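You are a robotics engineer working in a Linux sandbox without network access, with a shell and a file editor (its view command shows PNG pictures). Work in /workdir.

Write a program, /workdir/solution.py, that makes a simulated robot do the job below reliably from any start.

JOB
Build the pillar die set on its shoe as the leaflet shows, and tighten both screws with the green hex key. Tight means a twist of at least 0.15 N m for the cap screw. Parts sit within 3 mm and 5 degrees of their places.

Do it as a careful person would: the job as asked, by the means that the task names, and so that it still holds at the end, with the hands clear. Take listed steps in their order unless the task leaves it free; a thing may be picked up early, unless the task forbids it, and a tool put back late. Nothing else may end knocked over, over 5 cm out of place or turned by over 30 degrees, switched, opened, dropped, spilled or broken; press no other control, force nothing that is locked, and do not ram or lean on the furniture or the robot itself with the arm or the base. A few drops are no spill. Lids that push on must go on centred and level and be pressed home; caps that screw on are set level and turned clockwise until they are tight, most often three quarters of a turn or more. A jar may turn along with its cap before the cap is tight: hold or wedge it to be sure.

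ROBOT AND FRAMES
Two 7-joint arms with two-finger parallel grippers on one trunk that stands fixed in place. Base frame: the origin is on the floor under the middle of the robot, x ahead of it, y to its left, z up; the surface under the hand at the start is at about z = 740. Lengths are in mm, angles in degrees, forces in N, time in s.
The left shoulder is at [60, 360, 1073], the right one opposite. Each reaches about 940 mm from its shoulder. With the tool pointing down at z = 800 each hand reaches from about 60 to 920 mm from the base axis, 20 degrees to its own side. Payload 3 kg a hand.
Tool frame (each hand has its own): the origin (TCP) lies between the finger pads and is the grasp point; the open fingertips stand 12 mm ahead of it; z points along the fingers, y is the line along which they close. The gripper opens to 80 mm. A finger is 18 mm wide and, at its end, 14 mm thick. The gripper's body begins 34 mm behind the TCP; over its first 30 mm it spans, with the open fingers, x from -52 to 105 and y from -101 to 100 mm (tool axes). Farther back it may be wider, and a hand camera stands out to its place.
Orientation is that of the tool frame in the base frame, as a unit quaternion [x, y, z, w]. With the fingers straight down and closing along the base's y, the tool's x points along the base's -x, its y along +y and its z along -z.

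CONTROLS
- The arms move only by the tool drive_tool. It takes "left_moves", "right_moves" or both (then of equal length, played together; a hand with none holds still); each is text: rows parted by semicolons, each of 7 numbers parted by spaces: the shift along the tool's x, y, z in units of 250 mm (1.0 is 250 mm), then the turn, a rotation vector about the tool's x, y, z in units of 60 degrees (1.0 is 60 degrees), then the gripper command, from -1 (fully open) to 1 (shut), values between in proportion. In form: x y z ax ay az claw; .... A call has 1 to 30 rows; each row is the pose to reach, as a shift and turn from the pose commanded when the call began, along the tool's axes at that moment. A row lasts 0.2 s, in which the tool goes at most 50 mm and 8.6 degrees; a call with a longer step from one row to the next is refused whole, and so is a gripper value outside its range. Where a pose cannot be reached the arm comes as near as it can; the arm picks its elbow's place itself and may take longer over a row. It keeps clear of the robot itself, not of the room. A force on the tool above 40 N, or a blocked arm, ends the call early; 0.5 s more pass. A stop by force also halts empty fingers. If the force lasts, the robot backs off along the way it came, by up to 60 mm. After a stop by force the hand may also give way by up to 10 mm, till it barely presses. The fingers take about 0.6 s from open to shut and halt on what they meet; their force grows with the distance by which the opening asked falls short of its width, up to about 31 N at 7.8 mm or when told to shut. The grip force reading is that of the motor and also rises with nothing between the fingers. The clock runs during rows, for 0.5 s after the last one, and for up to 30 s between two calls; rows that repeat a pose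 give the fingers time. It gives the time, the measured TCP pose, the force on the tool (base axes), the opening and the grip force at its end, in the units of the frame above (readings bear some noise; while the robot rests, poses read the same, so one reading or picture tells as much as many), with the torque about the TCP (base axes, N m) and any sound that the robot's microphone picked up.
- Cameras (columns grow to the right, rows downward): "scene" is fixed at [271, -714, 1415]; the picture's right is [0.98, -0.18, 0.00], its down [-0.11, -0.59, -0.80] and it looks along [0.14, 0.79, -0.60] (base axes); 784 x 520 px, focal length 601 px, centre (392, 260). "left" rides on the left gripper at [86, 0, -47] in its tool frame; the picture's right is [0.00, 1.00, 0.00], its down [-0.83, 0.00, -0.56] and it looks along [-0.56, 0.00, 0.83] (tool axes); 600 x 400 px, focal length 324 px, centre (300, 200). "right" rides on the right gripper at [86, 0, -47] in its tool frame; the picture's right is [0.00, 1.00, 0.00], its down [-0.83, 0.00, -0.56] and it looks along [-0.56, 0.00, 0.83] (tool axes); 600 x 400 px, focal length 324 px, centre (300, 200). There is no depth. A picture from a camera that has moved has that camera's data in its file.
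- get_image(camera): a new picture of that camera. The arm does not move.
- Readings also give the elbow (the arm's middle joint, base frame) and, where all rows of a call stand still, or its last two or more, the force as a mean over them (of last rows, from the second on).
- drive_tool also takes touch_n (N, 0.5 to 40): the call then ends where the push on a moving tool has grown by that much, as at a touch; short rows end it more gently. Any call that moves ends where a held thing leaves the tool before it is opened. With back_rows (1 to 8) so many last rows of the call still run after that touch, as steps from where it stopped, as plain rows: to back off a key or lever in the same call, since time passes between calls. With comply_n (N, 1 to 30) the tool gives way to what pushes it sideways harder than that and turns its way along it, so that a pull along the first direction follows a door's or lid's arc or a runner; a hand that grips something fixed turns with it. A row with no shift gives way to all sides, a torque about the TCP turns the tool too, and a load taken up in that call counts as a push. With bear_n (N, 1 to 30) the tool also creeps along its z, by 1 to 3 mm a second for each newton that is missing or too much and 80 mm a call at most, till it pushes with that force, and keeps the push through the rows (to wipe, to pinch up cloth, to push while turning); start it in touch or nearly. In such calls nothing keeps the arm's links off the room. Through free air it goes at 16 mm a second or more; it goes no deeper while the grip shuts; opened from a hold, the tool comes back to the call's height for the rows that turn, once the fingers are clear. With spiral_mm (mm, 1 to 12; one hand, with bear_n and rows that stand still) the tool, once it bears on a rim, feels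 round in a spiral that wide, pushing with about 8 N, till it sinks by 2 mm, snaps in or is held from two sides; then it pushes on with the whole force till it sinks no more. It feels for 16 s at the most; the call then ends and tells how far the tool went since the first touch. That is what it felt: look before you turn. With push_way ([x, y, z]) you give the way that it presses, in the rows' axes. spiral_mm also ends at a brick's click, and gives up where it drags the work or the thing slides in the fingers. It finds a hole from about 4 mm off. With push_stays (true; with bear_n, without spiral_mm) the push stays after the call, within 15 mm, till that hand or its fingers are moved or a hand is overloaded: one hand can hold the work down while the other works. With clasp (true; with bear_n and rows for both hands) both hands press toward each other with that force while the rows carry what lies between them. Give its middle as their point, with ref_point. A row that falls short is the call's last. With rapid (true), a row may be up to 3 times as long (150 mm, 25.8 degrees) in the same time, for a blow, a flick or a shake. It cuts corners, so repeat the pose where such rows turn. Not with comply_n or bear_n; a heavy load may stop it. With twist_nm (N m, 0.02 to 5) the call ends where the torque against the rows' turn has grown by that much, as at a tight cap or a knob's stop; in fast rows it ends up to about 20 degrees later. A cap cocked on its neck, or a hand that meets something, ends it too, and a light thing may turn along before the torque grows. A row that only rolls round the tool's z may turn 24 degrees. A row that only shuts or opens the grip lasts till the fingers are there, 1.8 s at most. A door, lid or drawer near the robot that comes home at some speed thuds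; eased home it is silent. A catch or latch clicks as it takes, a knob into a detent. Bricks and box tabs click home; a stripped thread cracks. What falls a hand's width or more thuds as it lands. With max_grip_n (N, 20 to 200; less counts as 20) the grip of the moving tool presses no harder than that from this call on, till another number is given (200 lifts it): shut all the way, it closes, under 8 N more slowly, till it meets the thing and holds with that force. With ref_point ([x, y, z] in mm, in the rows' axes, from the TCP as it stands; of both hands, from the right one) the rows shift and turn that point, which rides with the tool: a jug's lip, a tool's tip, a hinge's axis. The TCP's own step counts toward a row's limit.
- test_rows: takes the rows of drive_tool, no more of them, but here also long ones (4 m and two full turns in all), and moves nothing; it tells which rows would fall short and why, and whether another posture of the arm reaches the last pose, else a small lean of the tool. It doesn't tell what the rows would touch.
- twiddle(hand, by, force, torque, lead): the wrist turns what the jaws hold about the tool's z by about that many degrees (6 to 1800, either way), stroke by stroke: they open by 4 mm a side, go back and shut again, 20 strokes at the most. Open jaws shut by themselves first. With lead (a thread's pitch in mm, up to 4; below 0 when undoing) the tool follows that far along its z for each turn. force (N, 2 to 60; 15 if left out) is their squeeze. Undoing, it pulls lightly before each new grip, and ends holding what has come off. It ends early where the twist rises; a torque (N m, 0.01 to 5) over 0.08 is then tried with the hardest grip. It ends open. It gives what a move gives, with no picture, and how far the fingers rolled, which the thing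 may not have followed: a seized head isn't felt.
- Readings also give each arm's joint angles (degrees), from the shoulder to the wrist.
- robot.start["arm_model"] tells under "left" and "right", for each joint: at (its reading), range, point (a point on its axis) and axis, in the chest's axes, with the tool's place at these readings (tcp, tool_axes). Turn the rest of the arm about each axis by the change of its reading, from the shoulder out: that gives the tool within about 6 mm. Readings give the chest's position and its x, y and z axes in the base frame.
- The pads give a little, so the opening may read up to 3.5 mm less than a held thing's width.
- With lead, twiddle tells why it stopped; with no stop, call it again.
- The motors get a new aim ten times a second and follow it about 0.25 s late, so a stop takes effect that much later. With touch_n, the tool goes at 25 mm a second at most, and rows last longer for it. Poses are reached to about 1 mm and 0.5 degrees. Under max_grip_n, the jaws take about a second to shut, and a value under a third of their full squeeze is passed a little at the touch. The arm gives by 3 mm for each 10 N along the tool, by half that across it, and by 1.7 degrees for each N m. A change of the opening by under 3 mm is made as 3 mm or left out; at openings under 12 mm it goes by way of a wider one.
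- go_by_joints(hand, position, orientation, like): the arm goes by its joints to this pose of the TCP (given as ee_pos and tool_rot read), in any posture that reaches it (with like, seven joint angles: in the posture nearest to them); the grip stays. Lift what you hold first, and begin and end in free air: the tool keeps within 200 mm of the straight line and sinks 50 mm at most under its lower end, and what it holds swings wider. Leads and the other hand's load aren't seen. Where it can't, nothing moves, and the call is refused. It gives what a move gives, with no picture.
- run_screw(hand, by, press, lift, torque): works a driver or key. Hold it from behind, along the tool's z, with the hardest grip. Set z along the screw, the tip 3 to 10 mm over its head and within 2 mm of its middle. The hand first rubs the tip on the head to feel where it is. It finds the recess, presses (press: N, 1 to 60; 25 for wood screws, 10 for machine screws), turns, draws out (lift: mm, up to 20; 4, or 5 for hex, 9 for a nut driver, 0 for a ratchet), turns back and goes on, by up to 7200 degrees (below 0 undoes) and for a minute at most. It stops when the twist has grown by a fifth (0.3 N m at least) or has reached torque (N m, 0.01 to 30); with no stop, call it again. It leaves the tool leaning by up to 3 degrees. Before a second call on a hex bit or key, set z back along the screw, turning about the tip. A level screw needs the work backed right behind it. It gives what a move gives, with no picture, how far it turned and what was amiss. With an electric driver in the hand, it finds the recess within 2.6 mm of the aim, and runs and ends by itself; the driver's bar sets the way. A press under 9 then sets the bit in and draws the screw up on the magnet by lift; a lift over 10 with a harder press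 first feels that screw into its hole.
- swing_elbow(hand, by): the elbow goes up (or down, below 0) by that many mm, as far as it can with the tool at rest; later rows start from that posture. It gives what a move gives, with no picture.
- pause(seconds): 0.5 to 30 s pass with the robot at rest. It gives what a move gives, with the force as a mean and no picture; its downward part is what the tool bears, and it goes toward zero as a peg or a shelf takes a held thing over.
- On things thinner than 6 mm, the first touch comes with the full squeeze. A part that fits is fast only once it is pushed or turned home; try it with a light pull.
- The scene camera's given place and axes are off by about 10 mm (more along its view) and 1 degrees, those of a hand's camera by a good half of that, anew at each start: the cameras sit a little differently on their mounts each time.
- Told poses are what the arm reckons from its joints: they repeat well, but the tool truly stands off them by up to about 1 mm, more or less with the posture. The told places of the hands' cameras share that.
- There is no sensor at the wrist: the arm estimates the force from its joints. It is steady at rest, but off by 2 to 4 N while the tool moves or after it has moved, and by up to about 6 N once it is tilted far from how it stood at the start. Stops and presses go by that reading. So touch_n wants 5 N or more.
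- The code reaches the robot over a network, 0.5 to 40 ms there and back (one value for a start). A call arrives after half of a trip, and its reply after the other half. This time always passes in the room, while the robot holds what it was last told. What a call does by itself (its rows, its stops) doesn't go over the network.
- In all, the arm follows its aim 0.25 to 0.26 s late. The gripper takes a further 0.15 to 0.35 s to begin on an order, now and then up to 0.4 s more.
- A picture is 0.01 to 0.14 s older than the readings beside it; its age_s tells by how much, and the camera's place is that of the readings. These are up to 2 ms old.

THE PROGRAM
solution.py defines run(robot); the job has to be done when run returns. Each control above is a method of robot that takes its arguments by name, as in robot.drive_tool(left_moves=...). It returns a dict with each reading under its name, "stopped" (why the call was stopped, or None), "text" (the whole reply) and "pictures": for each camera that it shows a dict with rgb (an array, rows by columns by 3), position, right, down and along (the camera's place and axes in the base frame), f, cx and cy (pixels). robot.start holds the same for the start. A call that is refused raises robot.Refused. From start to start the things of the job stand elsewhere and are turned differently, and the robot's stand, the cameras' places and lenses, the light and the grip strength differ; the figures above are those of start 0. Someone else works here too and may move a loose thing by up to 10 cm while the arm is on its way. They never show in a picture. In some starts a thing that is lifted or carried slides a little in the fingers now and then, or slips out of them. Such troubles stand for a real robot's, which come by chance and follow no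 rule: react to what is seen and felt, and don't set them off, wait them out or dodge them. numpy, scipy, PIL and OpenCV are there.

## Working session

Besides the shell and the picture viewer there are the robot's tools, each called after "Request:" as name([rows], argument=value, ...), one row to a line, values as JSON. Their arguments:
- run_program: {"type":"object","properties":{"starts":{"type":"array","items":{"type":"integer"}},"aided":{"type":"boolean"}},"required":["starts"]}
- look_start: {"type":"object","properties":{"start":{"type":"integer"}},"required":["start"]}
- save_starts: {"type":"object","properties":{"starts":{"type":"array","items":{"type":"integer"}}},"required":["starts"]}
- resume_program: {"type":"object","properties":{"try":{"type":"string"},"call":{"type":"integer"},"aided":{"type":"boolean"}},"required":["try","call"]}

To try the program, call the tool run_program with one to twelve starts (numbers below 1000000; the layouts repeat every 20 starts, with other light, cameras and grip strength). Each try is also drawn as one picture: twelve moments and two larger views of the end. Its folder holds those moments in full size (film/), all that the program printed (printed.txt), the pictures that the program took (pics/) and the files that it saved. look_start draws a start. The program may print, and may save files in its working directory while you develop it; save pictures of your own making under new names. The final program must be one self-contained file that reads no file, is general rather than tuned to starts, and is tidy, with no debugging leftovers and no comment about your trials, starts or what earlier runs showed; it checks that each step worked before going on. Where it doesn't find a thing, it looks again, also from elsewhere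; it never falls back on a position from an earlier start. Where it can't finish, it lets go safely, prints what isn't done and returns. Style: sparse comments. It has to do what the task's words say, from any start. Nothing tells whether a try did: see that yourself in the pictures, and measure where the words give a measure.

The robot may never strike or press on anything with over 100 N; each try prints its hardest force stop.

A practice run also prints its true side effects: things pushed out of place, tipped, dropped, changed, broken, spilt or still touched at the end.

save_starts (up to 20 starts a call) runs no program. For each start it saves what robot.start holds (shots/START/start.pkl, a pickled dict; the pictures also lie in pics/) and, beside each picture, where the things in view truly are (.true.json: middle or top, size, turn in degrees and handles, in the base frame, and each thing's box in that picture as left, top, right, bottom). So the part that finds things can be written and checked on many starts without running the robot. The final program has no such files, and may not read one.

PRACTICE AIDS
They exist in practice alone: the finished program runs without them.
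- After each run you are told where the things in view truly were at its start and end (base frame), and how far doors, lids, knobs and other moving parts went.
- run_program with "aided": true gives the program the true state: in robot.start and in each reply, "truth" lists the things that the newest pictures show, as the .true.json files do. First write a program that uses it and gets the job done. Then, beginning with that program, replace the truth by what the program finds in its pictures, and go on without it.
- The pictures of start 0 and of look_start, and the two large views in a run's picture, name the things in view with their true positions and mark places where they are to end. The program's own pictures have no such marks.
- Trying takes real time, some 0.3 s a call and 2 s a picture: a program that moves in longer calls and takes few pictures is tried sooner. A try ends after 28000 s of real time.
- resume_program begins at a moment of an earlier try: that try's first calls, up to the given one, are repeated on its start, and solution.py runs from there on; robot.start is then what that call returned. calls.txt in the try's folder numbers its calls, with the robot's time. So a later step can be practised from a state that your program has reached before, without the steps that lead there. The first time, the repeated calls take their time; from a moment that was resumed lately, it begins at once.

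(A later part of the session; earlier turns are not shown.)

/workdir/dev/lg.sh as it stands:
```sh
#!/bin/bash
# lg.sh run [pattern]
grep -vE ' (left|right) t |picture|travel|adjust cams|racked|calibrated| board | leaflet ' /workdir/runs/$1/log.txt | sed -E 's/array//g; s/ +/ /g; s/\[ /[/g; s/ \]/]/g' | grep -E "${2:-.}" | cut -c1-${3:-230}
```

```bash
cd /workdir/dev; ./lg.sh 016_start0 ' S (slow|eased|proof|rolled|felt|down)|SCREW|confirm|gauged|Trace|Error|TROUB|TIGHT|lowered|absent|bias| key 0|SQUARE|gripped' 200 | sed -E "s/ \(right hand\)//; s/the torque grew.*/TW/; s/ F \[.*yaw/ yaw/; s/cap screw on the//; s/ w 15.. \[\]//; s/[][()]//g" | cut -c1-130
```

```text
 0.8 c623 PLAN key 0.4 r g0.0 w16 pick 0.1 -1/-180 o30 place 0.3 0/ 90 -25 0 180 t0
 13.3 c628 sighted hex key 0.68 0.03 0.16 -0.35 0.02 0.39 -0.17 119
 20.9 c632 gripped hex key want 15.5 got 15.6 off -0.24 0.07 -0.08
 33.5 c637 key 0.67 0.51 1.01 91.38 120
 42.5 c640 gauged 0.62, 0.67 -0.53 0.32 -0.28 -0.95 0.3 0.68 -0.0, 0.66 109, 230
 42.5 c640 bias 0.2 0.6 -1.07 -0.18 0.6 -1.07
 56.4 c646 key 0.68 0.39 0.82 91.45 123
 56.8 c646 SCREW  left -23.98 27.74 104.77 proud 5.2 error -0.14 -0.08 0.36 -24.05, 0.98, 85.14, 0.2, -24.56, -0.01, 111.37, -0.4
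 66.9 c648 S down 0 tip -24.03 26.82 118.45 depth 0.32 yaw 44.8 q7 -178.0 w 15.6 "stopped in row 7: the force on the tool changed 
 77.4 c651 S down 20 tip -23.19 28.28 119.54 depth -0.77 yaw 24.5 q7 -158.5 w 15.6 "stopped in row 5: the force on the tool change
 90.2 c654 S down 40 tip -23.08 28.37 119.44 depth -0.67 yaw 4.5 q7 -138.4 w 15.6 "stopped in row 6: the force on the tool changed
 99.9 c661 key 0.66 0.61 0.63 91.36 125
 100.3 c661 SCREW  left -23.98 27.87 104.53 proud 4.98 error -0.13 0.17 0.23 -23.9 , 0.95, 85.17, 0.1, -24.28, 0.31, 111.35, -0.3
 110.5 c663 S down 0 tip -23.9 27.23 118.64 depth -0.11 yaw 64.7 q7 -197.2 w 15.6 "stopped in row 7: the force on the tool changed
 124.8 c666 S down 20 tip -23.57 27.3 118.54 depth -0.01 yaw 44.7 q7 -177.7 w 15.6 "stopped in row 7: the force on the tool change
 142.4 c669 S down 40 tip -23.65 27.6 114.94 depth 3.59 yaw 24.6 q7 -158.1
 201.2 c677 key 0.64 0.99 0.32 91.45 127
 201.7 c677 SCREW  left -24.03 27.92 103.78 proud 4.2 error -0.16 0.14 0.31 -23.78, 1.19, 85.16, 0.1, -24.28, 0.34, 111.38, -0.3
 211.8 c679 S down 0 tip -23.64 28.03 113.94 depth 3.83 yaw 65.2 q7 -198.2
 281.0 c687 key 0.72 0.88 -0.15 91.18 129
 281.5 c687 SCREW  left -24.58 27.94 102.65 proud 3.09 error -0. 0.37 -0.32 -25.03, 1.1 , 85.16, -0.8, -24.99, 0.59, 111.36, -0.5
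 293.9 c693 key 0.71 0.83 -0.11 91.44 131
 294.4 c693 SCREW  right -25.42 -25.99 105.06 proud 5.48 error 0.05 -0.2 0.26 -25.25, 0.8 , 85.15, -0.8, -25.19, 0.57, 111.38, -0.
 306.8 c695 S down 0 tip -25.61 -26.78 118.31 depth 0.75 yaw 44.9 q7 -183.8 w 15.6 "stopped in row 6: the force on the tool change
 322.3 c698 S down 20 tip -24.85 -25.22 119.21 depth -0.15 yaw 24.8 q7 -164.8 w 15.6 "stopped in row 6: the force on the tool chan
 336.5 c701 S down 40 tip -25.57 -26.45 118.51 depth 0.55 yaw 5.2 q7 -144.5 w 15.6 "stopped in row 7: the force on the tool change
 349.4 c708 key 0.67 0.74 0.11 91.13 133
 349.9 c708 SCREW  right -25.38 -26.08 105.06 proud 5.49 error -0.38 0.05 -0.26 -25.43, 0.73, 85.14, -0.8, -25.29, 0.3 , 111.37, -
 365.1 c710 S down 0 tip -24.71 -26.42 119.82 depth -0.76 yaw 5.2 q7 -144.9 w 15.6 "stopped in row 7: the force on the tool change
 383.2 c713 S down 20 tip -24.41 -25.86 120.02 depth -0.96 yaw -14.9 q7 -124.9 w 15.6 "stopped in row 6: the force on the tool cha
 399.3 c716 S down 40 tip -25.64 -26.41 116.02 depth 3.04 yaw -35.0 q7 -104.6
 458.8 c724 key 0.68 0.97 0.09 91.29 135
 459.2 c724 SCREW  right -25.61 -25.96 103.96 proud 4.34 error -0.28 -0.19 0.31 -25.17, 0.82, 85.13, -0.9, -25.36, 0.84, 111.42, -
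 474.2 c726 S down 0 tip -24.98 -26.36 114.26 depth 3.7 yaw 59.5 q7 -198.5
 555.1 c734 key 0.67 1.06 -0.12 91.28 137
 555.6 c734 SCREW  right -25.62 -26.13 102.87 proud 3.2 error 0.03 0.05 -0.02 -25.1 , 0.78, 85.1, -0.9, -25.25, 0.86, 111.47, -0.9
 565.5 c736 S down 0 tip -25.3 -26.42 113.07 depth 3.8 yaw 59.9 q7 -199.6
 625.7 c744 key 0.68 1.05 0.13 91.26 139
 626.1 c744 SCREW  right -25.51 -26.21 101.74 proud 2.02 error -0.25 0.15 0.31 -25.05, 0.77, 85.09, -0.9, -25.19, 0.93, 111.52, -0
 641.0 c746 S down 0 tip -25.32 -26.75 111.98 depth 3.76 yaw 59.3 q7 -198.1
 709.3 c754 key 0.66 1.05 0.12 91.25 141
 709.7 c754 SCREW  right -25.47 -26.24 100.67 proud 0.91 error -0.19 -0.15 0.25 -25.01, 0.82, 85.06, -0.8, -25.13, 0.99, 111.57, -
 724.3 c756 S down 0 tip -25.37 -26.51 110.99 depth 3.68 yaw 59.7 q7 -198.4
 825.9 c758 S slow tip -24.79 -26.15 109.79 depth 4.88 yaw 143.3 q7 76.0
 855.8 c765 key 0.7 1.38 -0.05 91.05 143
 856.3 c765 SCREW  right -25.57 -26.34 99.64 proud -0.08 error -0.36 -0.07 0.04 -25.14, 0.77, 85.06, -0.7, -25.09, 0.96, 111.53, -
 871.2 c767 S down 0 tip -25.08 -26.33 109.99 depth 3.65 yaw 29.5 q7 -168.6
 900.5 c768 S slow tip -25.64 -26.26 109.69 depth 3.95 yaw -59.0 q7 -81.1 w 15.6 'stopped in row 12: TW
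 925.9 c770 S proof tip -25.23 -26.12 110. depth 3.34 yaw -62.4 q7 -78.1 w 15.6 'stopped in row 7: TW
 951.2 c778 key 0.73 1.08 0.43 90.86 145
 951.7 c778 SCREW  right -25.95 -26.11 99.43 proud -0.28 error -0.33 -0.38 -0.09 -25.01, 0.84, 85.09, -2.2, -24.91, 0.71, 111.51, 
 967.2 c784 key 0.64 1.14 0.45 91.14 147
 967.7 c784 SCREW  left -24.03 27.9 102.7 proud 3.01 error -0.17 -0.12 0.28 -24.9 , 1.26, 85.1, -2.1, -24.99, 0.73, 111.49, -2.4
 979.2 c786 S down 0 tip -23.41 27.85 116.66 depth 0.03 yaw 45.1 q7 -178.4 w 15.6 "stopped in row 6: the force on the tool changed
 996.0 c789 S down 20 tip -23.91 28.56 117.15 depth -0.46 yaw 25.0 q7 -158.9 w 15.6 "stopped in row 7: the force on the tool chang
1014.0 c792 S down 40 tip -23.7 27.99 112.76 depth 3.93 yaw 5.2 q7 -139.2
1077.0 c800 key 0.64 1.46 0.26 91.09 149
1077.4 c800 SCREW  left -24.04 28.1 101.84 proud 2.16 error -0.06 0.21 0.23 -24.75, 1.54, 85.1, -2.2, -24.83, 1.12, 111.49, -2.3
1089.3 c802 S down 0 tip -23.43 27.91 111.81 depth 4.03 yaw 64.7 q7 -197.8
1152.9 c810 key 0.73 1.53 0.22 90.84 151
1153.4 c810 SCREW  left -24.12 28.19 100.79 proud 1.15 error -0.32 0.05 -0.05 -24.93, 1.46, 85.15, -2.1, -24.95, 1.19, 111.44, -2.
1163.4 c812 S down 0 tip -23.72 27.77 111.15 depth 3.63 yaw 6.0 q7 -140.7
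1214.5 c814 S slow tip -23.19 27.97 110.26 depth 4.52 yaw 116.9 q7 103.1
1232.9 c821 key 0.66 2.11 0.09 91.05 153
1233.4 c821 SCREW  left -24.01 28.26 99.99 proud 0.34 error -0.16 -0.01 0.3 -24.74, 1.67, 85.16, -2.1, -24.82, 1.28, 111.45, -2.3
1241.5 c823 S down 0 tip -23.11 28.29 109.94 depth 4.04 yaw 62.6 q7 -196.3
1271.0 c824 S slow tip -22.71 27.3 109.45 depth 4.53 yaw -68.5 q7 -67.7 w 15.6 'stopped in row 17: TW
1290.1 c826 S proof tip -22.71 27.56 109.84 depth 3.69 yaw -70.4 q7 -66.0 w 15.6 'stopped in row 6: TW
1311.9 c834 key 0.68 1.57 0.62 90.87 155
1312.3 c834 SCREW  left -23.78 28.14 99.69 proud 0.04 error 0.12 0.14 0.37 -24.8 , 1.6 , 85.14, -2.2, -24.93, 1.02, 111.45, -2.5
1329.9 c841 gauged 0.63, 0.7 -0.27 -0.31 0.12 0.02 0.27 -0.39 -0.0, 0.94 108, 291
1342.5 c844 lowered hex key to 67.3 aim 66.7 F 0.4 0. 1.3 off 0.34 -0.39
1360.5 c852 confirm hex key 0.74 102.29 -262.39 66.18 lean 0.01 1.06 yaw 90.6 profile 66, 0.74, 67, 0.67, 69, 0.54, 75, 0.34, 80, 
1361.0 c852 TIGHT True, True
1361.0 c852 SQUARE 1.0707953177825005, 2.517614843790498 ' plate', -25.18, 1.24, 85.14, 'e bush', -23.76, 64.31, 86.63, 'e bush', 
1385.7 c862 gripped shank plate want 30 got 29.9 off 0.08 -0.18 -0.12
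1418.3 c874 SQUARE 0.8361452947595656, 0.20252908028158248 ' plate', -24.84, 0.51, 85.15, 'e bush', -24.78, 64.05, 86.63, 'e bush'
```

```bash
cd /workdir/dev; ls; wc -l src/*; cat build.py; cat t_job.py; cat hooks.py
```

```text
build.py
cal1.py
crops.py
det1.py
det2.py
ed.py
fake.py
geo1.py
geo2.py
geo3.py
geofit.py
hooks.py
lg.sh
lib.py
mini.py
mont.py
names.py
plan1.py
plan2.py
recal.py
sk.py
src
st.py
stack.py
t_job.py
t_pos.py
t_screw.py
t_survey.py
    86 src/00_head.py
   135 src/10_shapes.py
    32 src/12_bench.py
    77 src/14_kinds.py
   163 src/20_view.py
   107 src/30_kin.py
    40 src/32_relief.py
   196 src/34_find.py
   101 src/35_arm.py
   134 src/40_cell.py
    67 src/42_board.py
   158 src/44_scene.py
   172 src/46_plan.py
   110 src/48_steps.py
   230 src/50_job.py
   161 src/52_screws.py
     9 src/60_run.py
  1978 total
import glob,sys,os,re,base64,zlib
d=os.path.dirname(os.path.abspath(__file__))
files=sorted(glob.glob(d+'/src/*.py'))
src='\n\n\n'.join(open(f).read().strip('\n') for f in files)+'\n'
if len(sys.argv)>1 and sys.argv[1]=='final':
    src=''.join(l for l in src.splitlines(True) if not l.rstrip().endswith('# dev'))
else:
    src+='\n\n'+open(d+'/hooks.py').read()
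    for extra in sys.argv[1:]:
        if extra.endswith('.pkl'): src+='\nRESUME = %r\n'%base64.b64encode(zlib.compress(open(extra,'rb').read())).decode()
        elif '=' in extra: src+='\n'+extra+'\n'
        else: src+='\n\n'+open(extra).read()
compile(src,'solution.py','exec')
open(d+'/../solution.py','w').write(src)
print(src.count('\n'),'lines')
def run(robot):
    try:
        if RESUME:
            job = restored(robot, _pickle.loads(_zlib.decompress(_b64.b64decode(RESUME))))
        else:
            job = Job(_Counted(robot))
            job.scene.set_up()
        for step in job.steps[:UPTO]:
            if step.part is None:
                checkpoint(job, str(step))
                job.fitter.build(step)
        checkpoint(job, 'built')
        if UPTO > 50:
            if not all(s.tight for s in job.steps[-2:]): job.driver.tighten(*job.steps[-2:])
            note('TIGHT', [s.tight for s in job.steps[-2:]])
            checkpoint(job, 'tight')
            job.fitter.square_up(job.steps[-3])
        job.cell.withdraw()
    except Exception:
        note(_tb.format_exc()); print('FAILED')
import pickle as _pickle, time as _time, traceback as _tb, base64 as _b64, zlib as _zlib
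np.set_printoptions(precision=2, suppress=True, linewidth=300, legacy='1.25')
_LOG = None
_VIEWS = []
_T0 = _time.time()
_CALLS = [0]
def note(*a):
    global _LOG
    if OFFLINE:
        if VERBOSE: print(*a)
        return
    if _LOG is None: _LOG = open('log.txt', 'a', buffering=1)
    print('%6.1f c%d' % (_time.time() - _T0, _CALLS[0]), *a, file=_LOG)
def keep(view, picture):
    view.index = len(_VIEWS); _VIEWS.append(0)
    note('picture', view.index, view.arm.side)
    if not OFFLINE:
        with open('views.pkl', 'ab') as f:
            _pickle.dump(dict(index=view.index, side=view.arm.side, picture={**picture, 'rgb': cv2.imencode('.png', np.asarray(picture['rgb'], 'u1'))[1]}, told=view.told, bench=view.arm.bench, lens=view.arm.lens, gain=view.arm.gain, width=view.arm.width, screens=[T for _, T in view.screens]), f)
def _shapes():
    return {**{k.name: k.shape for k in SITES}, 'shoe': SHOE, 'board': BOARD, 'racks': RACKS, 'nest': NEST, 'leaflet': LEAFLET}
def sketch(views, bodies):
    if OFFLINE: return
    names = {id(s): n for n, s in _shapes().items()}
    with open('sketch.pkl', 'ab') as f:
        _pickle.dump(([(v.index, v.camera) for v in views], [(names[id(s)], T) for s, T in bodies]), f)
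def dump(name, obj):
    if not OFFLINE: _pickle.dump(obj, open(name, 'wb'))
def show(pl):
    if pl is None: return 'none'
    t=lambda T:'%3.0f/%4.0f'%(angle(T[:3,2],-Z)*np.sign(T[2,0]+1e-6),heading(-T[:3,0]))
    return '%4.1f %s g%.1f w%2.0f pick %.1f %s o%2.0f place %.1f %s %s t%.0f'%(pl.cost,pl.arm.side[0],pl.grip.cost,pl.grip.width,pl.pick.cost,t(pl.pick.tool),pl.pick.opening,pl.place.cost,t(pl.place.tool),pl.place.part[:3,3].round().astype(int),angle(pl.place.part[:3,2],Z))
class _Counted:
    def __init__(s, robot, start=None):
        s._r = robot; s.Refused = robot.Refused; s.start = start or robot.start
    def __getattr__(s, n):
        f = getattr(s._r, n)
        def call(**k):
            _CALLS[0] += 1
            return f(**k)
        return call
def _plain(o): return {k: v for k, v in vars(o).items() if k not in ('robot', 'linkage', 'kind', 'load', 'guide', 'part', 'cell', 'scene', 'steps', 'parts', 'leaflet', 'fitter', 'driver')}
def checkpoint(job, label=''):
    if OFFLINE: return
    start = dict(job.cell.robot.start); start['pictures'] = {k: {**p, 'rgb': None} for k, p in start['pictures'].items()}
    P = job.scene.parts
    st = dict(start=start, calls=_CALLS[0], views=len(_VIEWS), arms=[_plain(a) for a in job.cell.arms], parts=[_plain(p) for p in P], scene=_plain(job.scene), job=_plain(job),
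              leaflet=[T for _, T in job.scene.leaflet], steps=[P.index(s.part) if s.part else None for s in job.steps], tight=[s.tight for s in job.steps])
    dump('state_%04d.pkl' % _CALLS[0], st); note('CHECKPOINT', _CALLS[0], label)
def restored(robot, st):
    job = Job(_Counted(robot, st['start'])); _CALLS[0] = st['calls']; _VIEWS.extend([0] * st['views'])
    for o, d in [*zip(job.cell.arms, st['arms']), *zip(job.scene.parts, st['parts']), (job.scene, st['scene']), (job, st['job'])]: vars(o).update(d)
    for p in job.scene.parts:
        if p.last is not None and p.last.ndim == 1: p.last = pose(p.last)
    job.scene.leaflet = [(LEAFLET, T) for T in st['leaflet']]
    for s, k in zip(job.steps, st['steps']): s.part = None if k is None else job.scene.parts[k]
    for s, k in zip(job.steps, st.get('tight', ())): s.tight = k
    job.scene.update()
    return job
OFFLINE = False
VERBOSE = False
RESUME = None
UPTO = 99
```

```bash
cd /workdir/dev; cat src/50_job.py src/60_run.py
```

```text
# ---------------------------------------------------------------- taking, fitting and putting down

class Fitter:
    def __init__(self, cell, scene):
        self.cell, self.scene = cell, scene

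    def hover(self, arm, T, reach):
        self.cell.travel(arm, T, arm.follow(reach.joints, T))

    def grasp(self, part, plan, wary):
        arm, scene, shape = plan.arm, self.scene, part.kind.shape
        arm.jaws(plan.pick.opening)
        self.hover(arm, shifted(plan.pick.tool, 50 * Z), plan.pick)
        views = [arm.view(self.cell.other(arm).gripper())]
        others = [(BOARD, np.eye(4))] + scene.things(part)
        T = fit(shape, plan.pick.part, views, stiffness([2, 2, 0.5], [1.5, 1.5, 4]), others, (7, 5, 4, 3, 2, 2))[0]
        note('sighted', part.kind.name, round(support(shape, T, views, others), 2), twist_between(plan.pick.part, T) * [1, 1, 1, 57.3, 57.3, 57.3], views[0].index)  # dev
        if wary and support(shape, T, views, others) < 0.3 or misfit(part.kind, T, plan.pick.part)[0] > 5:
            scene.forget(part)
            raise Trouble(f'the {part.kind.name} is not where it was')
        if wary and scene.review(views, part):
            raise Trouble(f'something has moved near the {part.kind.name}')
        goal = T @ inv(plan.pick.part) @ plan.pick.tool
        goal = shifted(goal, (plan.pick.tool[2, 3] - goal[2, 3]) / 2 * Z)
        scene.forget(part)
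        stopped = arm.move(shifted(goal, 30 * Z), 15) or arm.move(shifted(goal, 5 * Z), 5, touch_n=7) or arm.move(goal, 1.5, touch_n=6)
        if stopped and arm.tool[2, 3] > goal[2, 3] + 2.5:
            raise Trouble(f'something is in the way at the {part.kind.name}')
        if stopped:
            arm.move(shifted(goal, (arm.tool[2, 3] + 0.5 - goal[2, 3]) * Z))
        arm.jaws(0)
        part.in_hand = inv(arm.tool) @ T
        part.in_hand[1, 3] = inv(plan.grip.tool)[1, 3]
        note('gripped', part.kind.name, 'want', round(plan.grip.width, 1), 'got', arm.width, 'off', twist_between(goal, arm.tool)[:3])  # dev
        arm.load, part.width = part, arm.width
        return -4.5 < arm.width - plan.grip.width < 2.5 and arm.width > 2

    def take(self, part, plan, wary):
        if not self.grasp(part, plan, wary) or plan.arm.shift(22 * Z, 6):
            self.let_go(plan.arm, plan.pick.opening, 0)
            self.scene.forget(part)
            raise Trouble(f'the {part.kind.name} could not be lifted')
        self.check_held(plan.arm)

    def check_held(self, arm):
        part = arm.load
        if arm.width < max(part.width - 8, 2):
            arm.load, part.last = None, arm.tool @ part.in_hand
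            raise Trouble(f'the {part.kind.name} slipped out')

    def let_go(self, arm, opening, rise):
        part, arm.load = arm.load, None
        part.pose = arm.tool @ part.in_hand
        arm.jaws(max(opening, arm.width + 5))
        arm.rest()
        arm.shift(12 * Z, 4)
        arm.shift(rise * Z, 25)

    def watch(self, arm, points, earlier):
        """A view of the points from the other hand, from the side."""
        return self.cell.look(self.cell.other(arm), points, (205, 250, 310), earlier, self.scene.assembly() + arm.gripper(),
                              (-36, -24, -12, 0), partner=arm)

    def gauge(self, arm, views):
        """Measures how the part sits in the hand, and where its guides stand; gives the change in mm and degrees."""
        self.check_held(arm)
        part, scene = arm.load, self.scene
        shape, around = part.kind.shape, scene.assembly()
        prior = stiffness([2, 0.8, 2], [1, 3, 1], arm.tool)

        def tried(x, z, roll):
            T = arm.tool @ shifted(turn(Y, roll), [x, 0, z]) @ part.in_hand
            T = fit(shape, T, views, prior, around, (8, 6, 4, 3, 2))[0]
            return support(shape, T, views, around), T

        best = tried(0, 0, 0)
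        note('   in hand', round(best[0], 2), twist_between(part.in_hand, inv(arm.tool) @ best[1]) * [1, 1, 1, 57.3, 57.3, 57.3])  # dev
        if best[0] < 0.55:
            others = [tried(*start) for start in itertools.product((-5, 0, 5), (-5, 0, 5, 10), (-24, -10, 0, 10, 24))]
            best = max([(best[0] + 0.07, best[1])] + others, key=first)
        T, = scene.refit(views, [(shape, best[1], prior)])
        note('   gauged', [round(support(shape, T, [v], around), 2) for v in views], twist_between(part.in_hand, inv(arm.tool) @ T) * [1, 1, 1, 57.3, 57.3, 57.3], [round(float(v.camera[:3, 2] @ arm.tool[:3, 1]), 2) for v in views], [int(v.project(T[:3, 3])[1]) for v in views])  # dev
        change = misfit(part.kind, part.in_hand, inv(arm.tool) @ T)
        part.in_hand = inv(arm.tool) @ T
        return change

    def insert(self, step, part, plan):
        arm, scene, cell = plan.arm, self.scene, self.cell
        watcher, release = cell.other(arm), plan.place.part[2, 3]
        spin = inv(way_in(scene, step, release)) @ plan.place.part

        def tool_at(z):
            return way_in(scene, step, z) @ spin @ inv(part.in_hand)

        def height():
            return (arm.tool @ part.in_hand)[2, 3]

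        def both_views():
            return [arm.view()] + [watcher.view(arm.gripper()) for _ in side]

        self.hover(arm, tool_at(step.entry + 20), plan.place)
        self.check_held(arm)
        arm.bound_for = [plan.place.joints, arm.joints]
        own = [arm.view()]
        mouth = apply(way_in(scene, step, step.entry), part.kind.skin[part.kind.skin[:, 2] < part.kind.bottom + 12])
        side = self.watch(arm, np.vstack([mouth, mouth + 20 * Z])[::3], own)
        change = self.gauge(arm, own + side)
        for attempt in range(4):
            arm.move(tool_at(step.entry + 7), 10, touch_n=8)
            if attempt or max(change) > 2.5:
                self.gauge(arm, both_views())
            arm.move(tool_at(step.entry + 3), 4, touch_n=8)
            room = cell.relief.headroom(apply(tool_at(release), np.vstack([fingers_at(arm.width), HAND_SKIN])), 1)
            lowest = max(release + max(1.2 - room, 0), step.seat)
            if arm.move(tool_at(lowest), 2.5, touch_n=7) and attempt and height() > lowest + 3:
                note('   stopped at', round(height(), 1))  # dev
                arm.feel_for_hole(9, 4)
                note('   spiralled', arm.said.splitlines()[-4:])  # dev
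            note('lowered', step, 'to', round(height(), 1), 'aim', round(lowest, 1), 'F', arm.force, 'off', twist_between(tool_at(height()), arm.tool)[:2])  # dev
            self.check_held(arm)
            if height() < min(lowest + 3, step.entry - 1) or attempt and height() < step.entry - 6:
                break
        else:
            raise Trouble(f'the {step} does not go in')
        self.let_go(arm, plan.place.opening, step.entry - step.seat + 15)
        views = both_views()
        arm.bound_for = []
        if not self.confirm(step, part, views):
            raise Trouble(f'the {step} is not on its seat')

    def confirm(self, step, part, views):
        """Tells whether the part has come to its seat; takes more views where these leave a doubt."""
        scene, shape, seat = self.scene, part.kind.shape, way_in(self.scene, step, step.seat)
        around, prior = scene.assembly() + [(BOARD, np.eye(4))], stiffness([0.8, 0.8, 2], 1.5)
        part.last, part.pose = seat, None
        for enough in (0.45, 0.38):
            if enough < 0.45 or not views:
                self.cell.relief = Relief([(BOARD, np.eye(4)), (shape, way_in(scene, step, step.entry))] + scene.things())
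                views = views + scene.close_views(apply(seat, part.kind.top * Z), 190, 2)
            adjust(views, [], around, [(shape, seat)], (3, 2))
            fits = [fit(shape, way_in(scene, step, z), views, prior, around, (3, 3, 2))[0] for z in np.arange(step.seat, step.entry + 1, 3)]
            tries = [(support(shape, T, views, around), T) for T in fits]
            merit, T = max(tries, key=lambda tried: tried[0] + 0.07 * (gap(tried[1], seat)[0] < 2.5))
            note('confirm', step, round(merit, 2), T[:3, 3], 'lean', T[:2, 2] * 57.3, 'yaw', round(heading(T[:3, 0]), 1), 'profile', [(int(T[2, 3].round()), round(float(m), 2)) for m, T in tries[:5]])  # dev
            if merit > enough and gap(T, seat)[0] < 2.5:
                part.pose, = scene.refit(views, [(shape, T, prior)])
                part.fitted, step.part = True, part
                break
        if not part.fitted and merit > 0.55:
            part.pose = T
        scene.update()
        return part.fitted

    def set_down(self, part, plan):
        arm = plan.arm
        self.hover(arm, shifted(plan.place.part @ inv(part.in_hand), 30 * Z), plan.place)
        self.gauge(arm, [arm.view()])
        goal = plan.place.part @ inv(part.in_hand)
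        goal = shifted(goal, Z * max(0.6 - apply(goal, fingers_at(plan.place.opening))[:, 2].min(), 0))
        if arm.move(shifted(goal, 4 * Z), 5, touch_n=7) or arm.move(goal, 1.5, touch_n=6):
            arm.shift(0.6 * Z)
        self.let_go(arm, plan.place.opening, 40)
        self.scene.forget(part)

    def square_up(self, step):
        """Draws the screwed-up plates back to the middle, where the tightening has pushed them round."""
        scene, plate = self.scene, step.part
        home = shifted(scene.shoe, (plate.pose[2, 3] - scene.shoe[2, 3]) * Z)
        for _ in range(3):
            note('SQUARE', misfit(plate.kind, plate.pose, home), [(p.kind.name[-6:], p.pose[:3, 3]) for p in scene.parts if p.kind in (BUSH, TOP_PLATE, SCREW)])  # dev
            choice = [grip for grip in grips(plate.kind) if grip.width > 25 and not grip.aside]
            starts, was = alike(plate.kind, plate.pose), plate.pose
            plan = plan_move(self.cell, scene.relief(plate), starts, choice, starts, np.zeros(len(starts)), 14)
            if plan is None or max(misfit(plate.kind, was, home)) < 1.4:
                return
            try:
                gripped = self.grasp(plate, plan, False)
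                back = turn(Z, 90 - (heading(was[:3, 0]) - heading(home[:3, 0]) + 90) % 180)
                change = shifted(back, home[:3, 3] - apply(back, was[:3, 3]))
                if gripped:
                    plan.arm.move(change @ plan.arm.tool, 0.7, touch_n=12)
                    for part in scene.parts:
                        if part.fitted and part.kind in (TOP_PLATE, PUNCH, SCREW):
                            part.pose = change @ part.pose
                    was = change @ was
                self.let_go(plan.arm, plan.pick.opening, 40)
            except Trouble as trouble:
                note('TROUBLE', trouble)  # dev
                self.recover()
            plate.pose, plate.fitted = was, True
            scene.update()
            scene.refit(scene.close_views(was[:3, 3], 200, 2))

    def recover(self):
        """Brings both hands up into free air, empty."""
        for arm in self.cell.arms:
            arm.bound_for = []
            points = np.vstack([fingers_at(arm.width)] + ([apply(arm.load.in_hand, arm.load.kind.skin)] if arm.load else []))
            room = self.cell.relief.headroom(apply(arm.tool, points), 10)
            if room < 60:
                arm.shift(min(60 - room, 120) * Z, 10)
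        for arm in self.cell.arms:
            for _ in range(3):
                with contextlib.suppress(Trouble):
                    if arm.load and (plan := plan_getting_rid(self.scene, arm)):
                        self.set_down(arm.load, plan)
            if arm.load:
                raise Lost(f'there is no place to put the {arm.load.kind.name} down')

    def build(self, step):
        for attempt in range(10):
            fits = False
            try:
                choice = plan_step(self.scene, step, self.scene.loose_ones(step.kind))
                if choice is None:
                    raise Lost(f'there is no room to take the {step.kind.name}')
                part, plan, _ = choice
                note('PLAN', step, part.pose[:3, 3], angle(part.pose[:3, 2], Z).round(), 'fit' if choice[2] else 'SET DOWN', show(plan))  # dev
                self.take(part, plan, attempt < 3)
                fits = choice[2]
                if fits:
                    return self.insert(step, part, plan)
                self.set_down(part, plan)
            except Trouble as trouble:
                note('TROUBLE', trouble)  # dev
                dropped = fits and part.pose is None and plan.arm.load is None and plan.arm.claw > 0.9
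                self.recover()
                if dropped and gap(part.last, way_in(self.scene, step, step.seat))[0] < 150 and self.confirm(step, part, []):
                    return
        raise Lost(f'the {step} would not go in')
# ---------------------------------------------------------------- the job

class Job:
    def __init__(self, robot):
        self.cell = Cell(robot)
        self.scene = Scene(self.cell)
        self.steps = leaflet_steps()
        self.fitter = Fitter(self.cell, self.scene)
        self.driver = Screwdriver(self.fitter)
```

```bash
cd /workdir/dev; cat src/00_head.py src/10_shapes.py src/12_bench.py src/14_kinds.py
```

```text
"""Builds the pillar die set on its shoe and tightens both cap screws with the hex key."""
import contextlib
import functools
import itertools
from dataclasses import dataclass

import cv2
import numpy as np
from scipy.linalg import block_diag
from scipy.optimize import least_squares
from scipy.spatial import ConvexHull
from scipy.spatial.transform import Rotation

X, Y, Z = np.eye(3)


# ---------------------------------------------------------------- poses (4 x 4, mm and degrees)

def pose(p=(0, 0, 0), R=np.eye(3)):
    T = np.eye(4)
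    T[:3, :3], T[:3, 3] = R, p
    return T


def turn(axis, degrees):
    return pose(R=Rotation.from_rotvec(unit(axis) * degrees, degrees=True).as_matrix())


def unit(v):
    v = np.asarray(v, float)
    return v / np.maximum(np.linalg.norm(v, axis=-1, keepdims=True), 1e-12)


def inv(T):
    return pose(-T[:3, :3].T @ T[:3, 3], T[:3, :3].T)


def apply(T, points):
    return np.asarray(points, float) @ T[:3, :3].T + T[:3, 3]


def shifted(T, d):
    return pose(T[:3, 3] + d, T[:3, :3])


def nudged(T, twist):
    """T shifted by twist[:3] and turned about its own origin by twist[3:] (radians, outer axes)."""
    return pose(T[:3, 3] + twist[:3], Rotation.from_rotvec(twist[3:]).as_matrix() @ T[:3, :3])


def twist_between(A, B):
    return np.r_[B[:3, 3] - A[:3, 3], Rotation.from_matrix(B[:3, :3] @ A[:3, :3].T).as_rotvec()]


def gap(A, B):
    d = twist_between(A, B)
    return np.linalg.norm(d[:3]), np.degrees(np.linalg.norm(d[3:]))


def angle(a, b):
    return np.degrees(np.arccos(np.clip(unit(a) @ unit(b), -1, 1)))


def swing(a, b):
    """The smallest turn that takes direction a to direction b."""
    axis = np.cross(a, b)
    if np.linalg.norm(axis) < 1e-9:
        axis = np.cross(a, X if abs(unit(a)[0]) < 0.9 else Y)
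    return turn(axis, angle(a, b))


def heading(v):
    return np.degrees(np.arctan2(v[1], v[0]))


def cross(a, b):
    return np.stack([a[..., 1] * b[..., 2] - a[..., 2] * b[..., 1], a[..., 2] * b[..., 0] - a[..., 0] * b[..., 2],
                     a[..., 0] * b[..., 1] - a[..., 1] * b[..., 0]], -1)


def dot(a, b):
    return np.einsum('...i,...i', a, b)


DOWN = turn(Y, 180)


# ---------------------------------------------------------------- shapes

@dataclass
class Solid:
    """A block, or an upright rod where round. Holes are (x, y, radius) and run along z."""
    centre: np.ndarray
    half: np.ndarray
    round: bool
    colour: str
    holes: tuple
    bevel: float
    sink: float

    def distance(self, p):
        q = np.abs(p - self.centre)
        if self.round:
            a, b = np.hypot(q[..., 0], q[..., 1]) - self.half[0], q[..., 2] - self.half[2]
            return np.hypot(np.maximum(a, 0), np.maximum(b, 0)) + np.minimum(np.maximum(a, b), 0)
        q -= self.half
        return np.linalg.norm(np.maximum(q, 0), axis=-1) + np.minimum(q.max(-1), 0)

    def span(self, eye, rays, grow=0.0):
        """Where eye + t * ray enters and leaves the solid; it misses where enter > leave."""
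        o, half = eye - self.centre, self.half + grow
        rays = np.where(np.abs(rays) < 1e-9, 1e-9, rays)
        a, b = (-half - o) / rays, (half - o) / rays
        enter, leave = np.minimum(a, b).max(-1), np.maximum(a, b).min(-1)
        if self.round:
            aa = rays[..., 0] ** 2 + rays[..., 1] ** 2
            mid = -(rays[..., 0] * o[..., 0] + rays[..., 1] * o[..., 1]) / aa
            square = mid ** 2 - (o[..., 0] ** 2 + o[..., 1] ** 2 - half[0] ** 2) / aa
            root = np.sqrt(np.maximum(square, 0))
            enter, leave = np.maximum(enter, mid - root), np.where(square > 0, np.minimum(leave, mid + root), -np.inf)
        return enter, leave

    def edges(self, step):
        """Rows of point, tangent, the two face normals and the bevel (below 0 for a hole's rim)."""
        rows = []

        def ring(x, y, r, z, up, sign, bevel):
            a = np.linspace(0, 2 * np.pi, max(12, int(2 * np.pi * r / step)), endpoint=False)
            out = np.c_[np.cos(a), np.sin(a), 0 * a]
            rows.append(np.c_[r * out + [x, y, z], cross(Z, out), np.tile(up * Z, (len(a), 1)), sign * out, 0 * a + bevel])

        for up in (-1, 1):
            z = self.centre[2] + up * self.half[2]
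            if self.round:
                ring(*self.centre[:2], self.half[0], z, up, 1, self.bevel)
            for x, y, r in self.holes:
                ring(x, y, r, z - up * self.sink, up, -1, -1)
        for k, s, t in itertools.product(range(0 if self.round else 3), (-1, 1), (-1, 1)):
            along, n1, n2 = np.eye(3)[k], s * np.eye(3)[k - 1], t * np.eye(3)[k - 2]
            n = max(2, int(2 * self.half[k] / step))
            offsets = ((np.arange(n) + 0.5) / n * 2 - 1) * max(self.half[k] - 1, 1)
            points = self.centre + (n1 + n2) * self.half + np.outer(offsets, along)
            rows.append(np.c_[points, np.tile(np.r_[along, n1, n2, self.bevel], (n, 1))])
        return np.vstack(rows)

    def corners(self):
        if self.round:
            a = np.linspace(0, 2 * np.pi, 24, endpoint=False)
            return self.centre + self.half * np.vstack([np.c_[np.cos(a), np.sin(a), 0 * a + s] for s in (-1, 1)])
        return self.centre + self.half * np.array(list(itertools.product((-1, 1), repeat=3)))


def block(size_x, size_y, z0, z1, colour='', at=(0, 0), holes=(), bevel=0.5, sink=0.0):
    return Solid(np.array([*at, (z0 + z1) / 2]), np.array([size_x, size_y, z1 - z0]) / 2, False, colour, holes, bevel, sink)


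def rod(diameter, z0, z1, colour='', at=(0, 0), bore=0, bevel=1.0, sink=0.0):
    holes = ((*at, bore / 2),) if bore else ()
    return Solid(np.array([*at, (z0 + z1) / 2]), np.array([diameter, diameter, z1 - z0]) / 2, True, colour, holes, bevel, sink)


class Shape:
    def __init__(self, *solids, step=2.0):
        self.solids, self.step = solids, step
        rows = [s.edges(step) for s in solids]
        for i, row in enumerate(rows):
            outside = row[:, :3] + np.where(row[:, 12:] < 0, 0.3 + solids[i].sink, 0.3) * row[:, 6:9] + 0.3 * row[:, 9:12]
            keep = np.ones(len(row), bool)
            for other in solids[:i] + solids[i + 1:]:
                keep &= other.distance(outside) > 0
            rows[i] = row[keep]
        self.edges = np.vstack(rows)
        self.corners = np.vstack([s.corners() for s in solids])
        self.radius = np.linalg.norm(self.corners, axis=1).max()

    def distance(self, points):
        return np.min([s.distance(points) for s in self.solids], axis=0)

    def hides(self, eye, points, grow=-0.4):
        hidden = np.zeros(len(points), bool)
        for s in self.solids:
            enter, leave = s.span(eye, points - eye, grow if grow > 0 else min(grow, -0.45 * s.bevel))
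            hidden |= (enter < leave) & (enter < 1) & (leave > 0)
        return hidden

    def outline(self, eye):
        """Edge points seen from eye, their tangents, outward normals and kinds (0 contour, 1 crease, 2 hole)."""
        P, T, n1, n2, bevel = np.split(self.edges, [3, 6, 9, 12], axis=1)
        view = unit(eye - P)
        f1, f2, hole = dot(n1, view), dot(n2, view), bevel[:, 0] < 0
        seen = np.where(hole, f1 > 0.25, (f1 > 0) | (f2 > 0))
        crease = (f1 > 0) & (f2 > 0)
        normal = unit(np.where(crease[:, None], n1 + n2, np.abs(f2)[:, None] * n1 + np.abs(f1)[:, None] * n2))
        normal[hole] = n2[hole]
        P = P + np.maximum(bevel, 0) * (normal - n1 - n2)
        parts = [(P[seen], T[seen], normal[seen], np.where(hole, 2, crease.astype(int))[seen])]
        for s in self.solids:
            d = (eye - s.centre) * [1, 1, 0]
            reach, r = np.linalg.norm(d), s.half[0]
            if s.round and reach > 1.3 * r:
                n = max(2, int(2 * s.half[2] / self.step))
                heights = np.outer(((np.arange(n) + 0.5) / n * 2 - 1) * max(s.half[2] - s.bevel, 0.5), Z)
                for side in (-1, 1):
                    out = (d * r + side * cross(Z, d) * np.sqrt(reach ** 2 - r ** 2)) / reach ** 2
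                    parts.append((s.centre + r * out + heights, np.tile(Z, (n, 1)), np.tile(out, (n, 1)), np.zeros(n, int)))
        P, T, normal, kind = (np.concatenate(c) for c in zip(*parts))
        seen = ~self.hides(eye, P + 2.0 * (kind == 2)[:, None] * unit(eye - P))
        return P[seen], T[seen], normal[seen], kind[seen]


def skin(shape, step):
    """Points that cover a shape's surface."""
    points = []
    for s in shape.solids:
        grid = np.stack(np.meshgrid(*[np.linspace(-1, 1, int(np.ceil(2 * h / step)) + 1) for h in s.half]), -1).reshape(-1, 3)
        grid = grid[np.abs(grid).max(1) == 1]
        if s.round:
            grid[:, :2] = unit(grid[:, :2]) * np.abs(grid[:, :2]).max(1, keepdims=True)
        points.append(s.centre + grid * s.half)
    points = np.vstack(points)
    return points[shape.distance(points) > -0.01]
# ---------------------------------------------------------------- the bench and the gripper

# The bench frame lies in the middle of the board's top, x toward the racks.
TABLE, TABLE_HEIGHT = -12.0, 740.0
BOARD_HALF = np.array([130.0, 290.0])
SHOE_AT, SHOE_TOP = (-25.0, 0.0), 22.0
RACK_X, RACK_TOP = 102.0, 14.0
DOWEL_Y, PILLAR_Y, KEY_Y = 27.0, 64.0, -262.0


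def pair(distance, radius):
    return (0, distance, radius), (0, -distance, radius)


BOARD = Shape(block(*2 * BOARD_HALF, TABLE, 0),
              block(30.5, 152, 0, RACK_TOP, at=(RACK_X, 205)),
              block(30.5, 168, 0, RACK_TOP, at=(RACK_X, -195),
                    holes=((RACK_X, -125, 6.1), (RACK_X, -167, 3.6), (RACK_X, -205, 3.6))),
              block(24, 24, RACK_TOP, 34.3, at=(RACK_X, KEY_Y)), step=4)
SHOE = Shape(block(91.6, 172, 0, SHOE_TOP, holes=((0, 0, 7.3), *pair(DOWEL_Y, 5.8), *pair(PILLAR_Y, 8.9))))
NEST = Shape(block(112, 116, 0, 9, at=SHOE_AT), block(64, 192, 0, 9, at=SHOE_AT))
LANDMARK = Shape(*BOARD.solids, block(91.6, 172, 0, SHOE_TOP, at=SHOE_AT,
                                      holes=[(x + SHOE_AT[0], y, r) for x, y, r in SHOE.solids[0].holes]), step=4)

FINGER = Shape(block(18, 14, -8, 12, at=(0, 7)), block(20, 19, -16, -8, at=(0, 11.5)), block(21, 22, -34, -16, at=(0, 17)))
HAND = Shape(block(42, 208, -70, -34), block(62, 208, -112, -70), block(32, 32, -77, -45, at=(-36, 0)),
             block(60, 16, -108, -62, at=(50, 0)), block(26, 28, -85, -51, at=(87, 0)), block(13, 28, -80, -60, at=(106.5, 0)),
             rod(90, -280, -107))


def finger_poses(width):
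    return pose([0, width / 2, 0]), shifted(turn(Z, 180), [0, -width / 2, 0])
# ---------------------------------------------------------------- the parts

class Kind:
    """A sort of part, centred on its origin with z up as it is fitted. Plates are long along y."""

    def __init__(self, name, colour, *solids, reversible=False):
        self.name, self.colour, self.reversible = name, colour, reversible
        self.shape = Shape(*solids, step=1.5 if max(s.half.max() for s in solids) < 30 else 2.5)
        self.round = all(s.round for s in solids)
        self.skin = skin(self.shape, 7)
        self.bottom, self.top = self.shape.corners[:, 2].min(), self.shape.corners[:, 2].max()
        low, high = self.shape.corners.min(0), self.shape.corners.max(0)
        points = np.random.default_rng(0).uniform(low, high, (6000, 3))
        inside = np.array([s.distance(points) for s in solids])
        self.weight_at = points[inside.min(0) < 0].mean(0) * Z
        for row, s in zip(inside, solids):
            for x, y, r in s.holes:
                row[np.hypot(points[:, 0] - x, points[:, 1] - y) < r] = 1
        apart, chosen = np.where(inside.min(0) < -1, np.inf, 0), []
        for _ in range(48):
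            chosen.append(apart.argmax())
            apart = np.minimum(apart, np.linalg.norm(points - points[chosen[-1]], axis=1))
        self.flesh = points[chosen]
        self.flesh_colours = np.array([solids[i].colour or colour for i in inside.argmin(0)[chosen]])
        self.rests = self.resting_turns()

    def resting_turns(self):
        faces, downs = ConvexHull(self.shape.corners).equations, []
        for face in faces:
            foot = self.weight_at - (face[:3] @ self.weight_at + face[3]) * face[:3]
            x, y, z = np.abs(face[:3]) * [1, 1, -1 if self.reversible or face[2] < 0 else 1]
            down = np.array([np.hypot(x, y), 0, z] if self.round else [x, y, z])
            if (faces[:, :3] @ foot + faces[:, 3]).max() < 1e-6 and all(angle(down, d) > 8 for d in downs):
                downs.append(down)
        return [swing(down, -Z) for down in sorted(downs, key=lambda d: d[2])]

    def steady(self, rest):
        """Whether the part is worth putting down so: not on its head, and not on a slender end."""
        return rest[2, 2] > -0.3 and not (self.round and rest[2, 2] > 0.9 and self.shape.solids[-1].half[0] < 9)

    def symmetries(self, step=15):
        spins = [turn(Z, a) for a in range(0, 360, step if self.round else 180)]
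        return np.array(spins + [turn(Y, 180) @ S for S in spins if self.reversible])

    def tidy(self, T):
        """The same placement, with a reversible part's z upward and a round part's y level."""
        T = T @ turn(Y, 180) if self.reversible and T[2, 2] < 0 else T
        if self.round:
            T = shifted(turn(Z, heading(T[:3, 2])) @ turn(Y, angle(T[:3, 2], Z)), T[:3, 3])
        return T


DOWEL = Kind('dowel', 'steel', rod(9.8, -22.5, 22.5), reversible=True)
PILLAR = Kind('guide pillar', 'steel', rod(15.8, -56, 56, bevel=1.5), reversible=True)
DIE_PLATE = Kind('die plate', 'black', block(51.4, 77.4, -6, 6, holes=((0, 0, 12), *pair(DOWEL_Y, 6))), reversible=True)
BUTTON = Kind('die button', 'steel', rod(21.3, -10, 10, bore=12.2, sink=0.6), reversible=True)
BRIDGE = Kind('stripper bridge', 'yellow', block(28, 76, 2.2, 9, holes=((0, 0, 6.3), *pair(DOWEL_Y, 5.2)), sink=0.8),
              *[rod(19.5, -9, 2.2, at=(0, y), bore=10.4, sink=0.8) for y in (-DOWEL_Y, DOWEL_Y)])
SPRING = Kind('spring', 'red', rod(29.7, -25, 25, bore=16.9, bevel=1.7, sink=1.4), reversible=True)
BUSH = Kind('guide bush', 'bronze', rod(30.2, -15, -10, bore=16.9, sink=0.8), rod(23.4, -10, 15, bore=16.9, bevel=1.8, sink=0.8))
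TOP_PLATE = Kind('blue top plate', 'blue', block(51.7, 167.7, -7, 7, holes=((0, 0, 6.6), *pair(DOWEL_Y, 4.35), *pair(PILLAR_Y, 12.9))),
                 reversible=True)
PUNCH = Kind('punch', 'gold', rod(17.5, 14, 22.5, 'steel'), rod(11.5, -22.5, 14))
SHANK_PLATE = Kind('shank plate', 'black', block(29.5, 75.6, -19, -5, holes=pair(DOWEL_Y, 4.9)), rod(19.8, -5, 19, 'steel', bevel=2))
SCREW = Kind('cap screw', 'black', rod(12.7, 6, 14, bore=6.8), rod(7.2, -14, 6, bevel=1.9))
KEY = Kind('hex key', 'green', block(15.5, 71, 34.3, 50.5, bevel=3.8), rod(13.8, 21, 34.3), rod(6.4, -50.5, 21, 'black', bevel=0.3))


@dataclass(eq=False)
class Part:
    kind: Kind
    pose: np.ndarray = None
    fitted: bool = False
    in_hand: np.ndarray = None
    width: float = 0
    last: np.ndarray = None
    sought: bool = False
```

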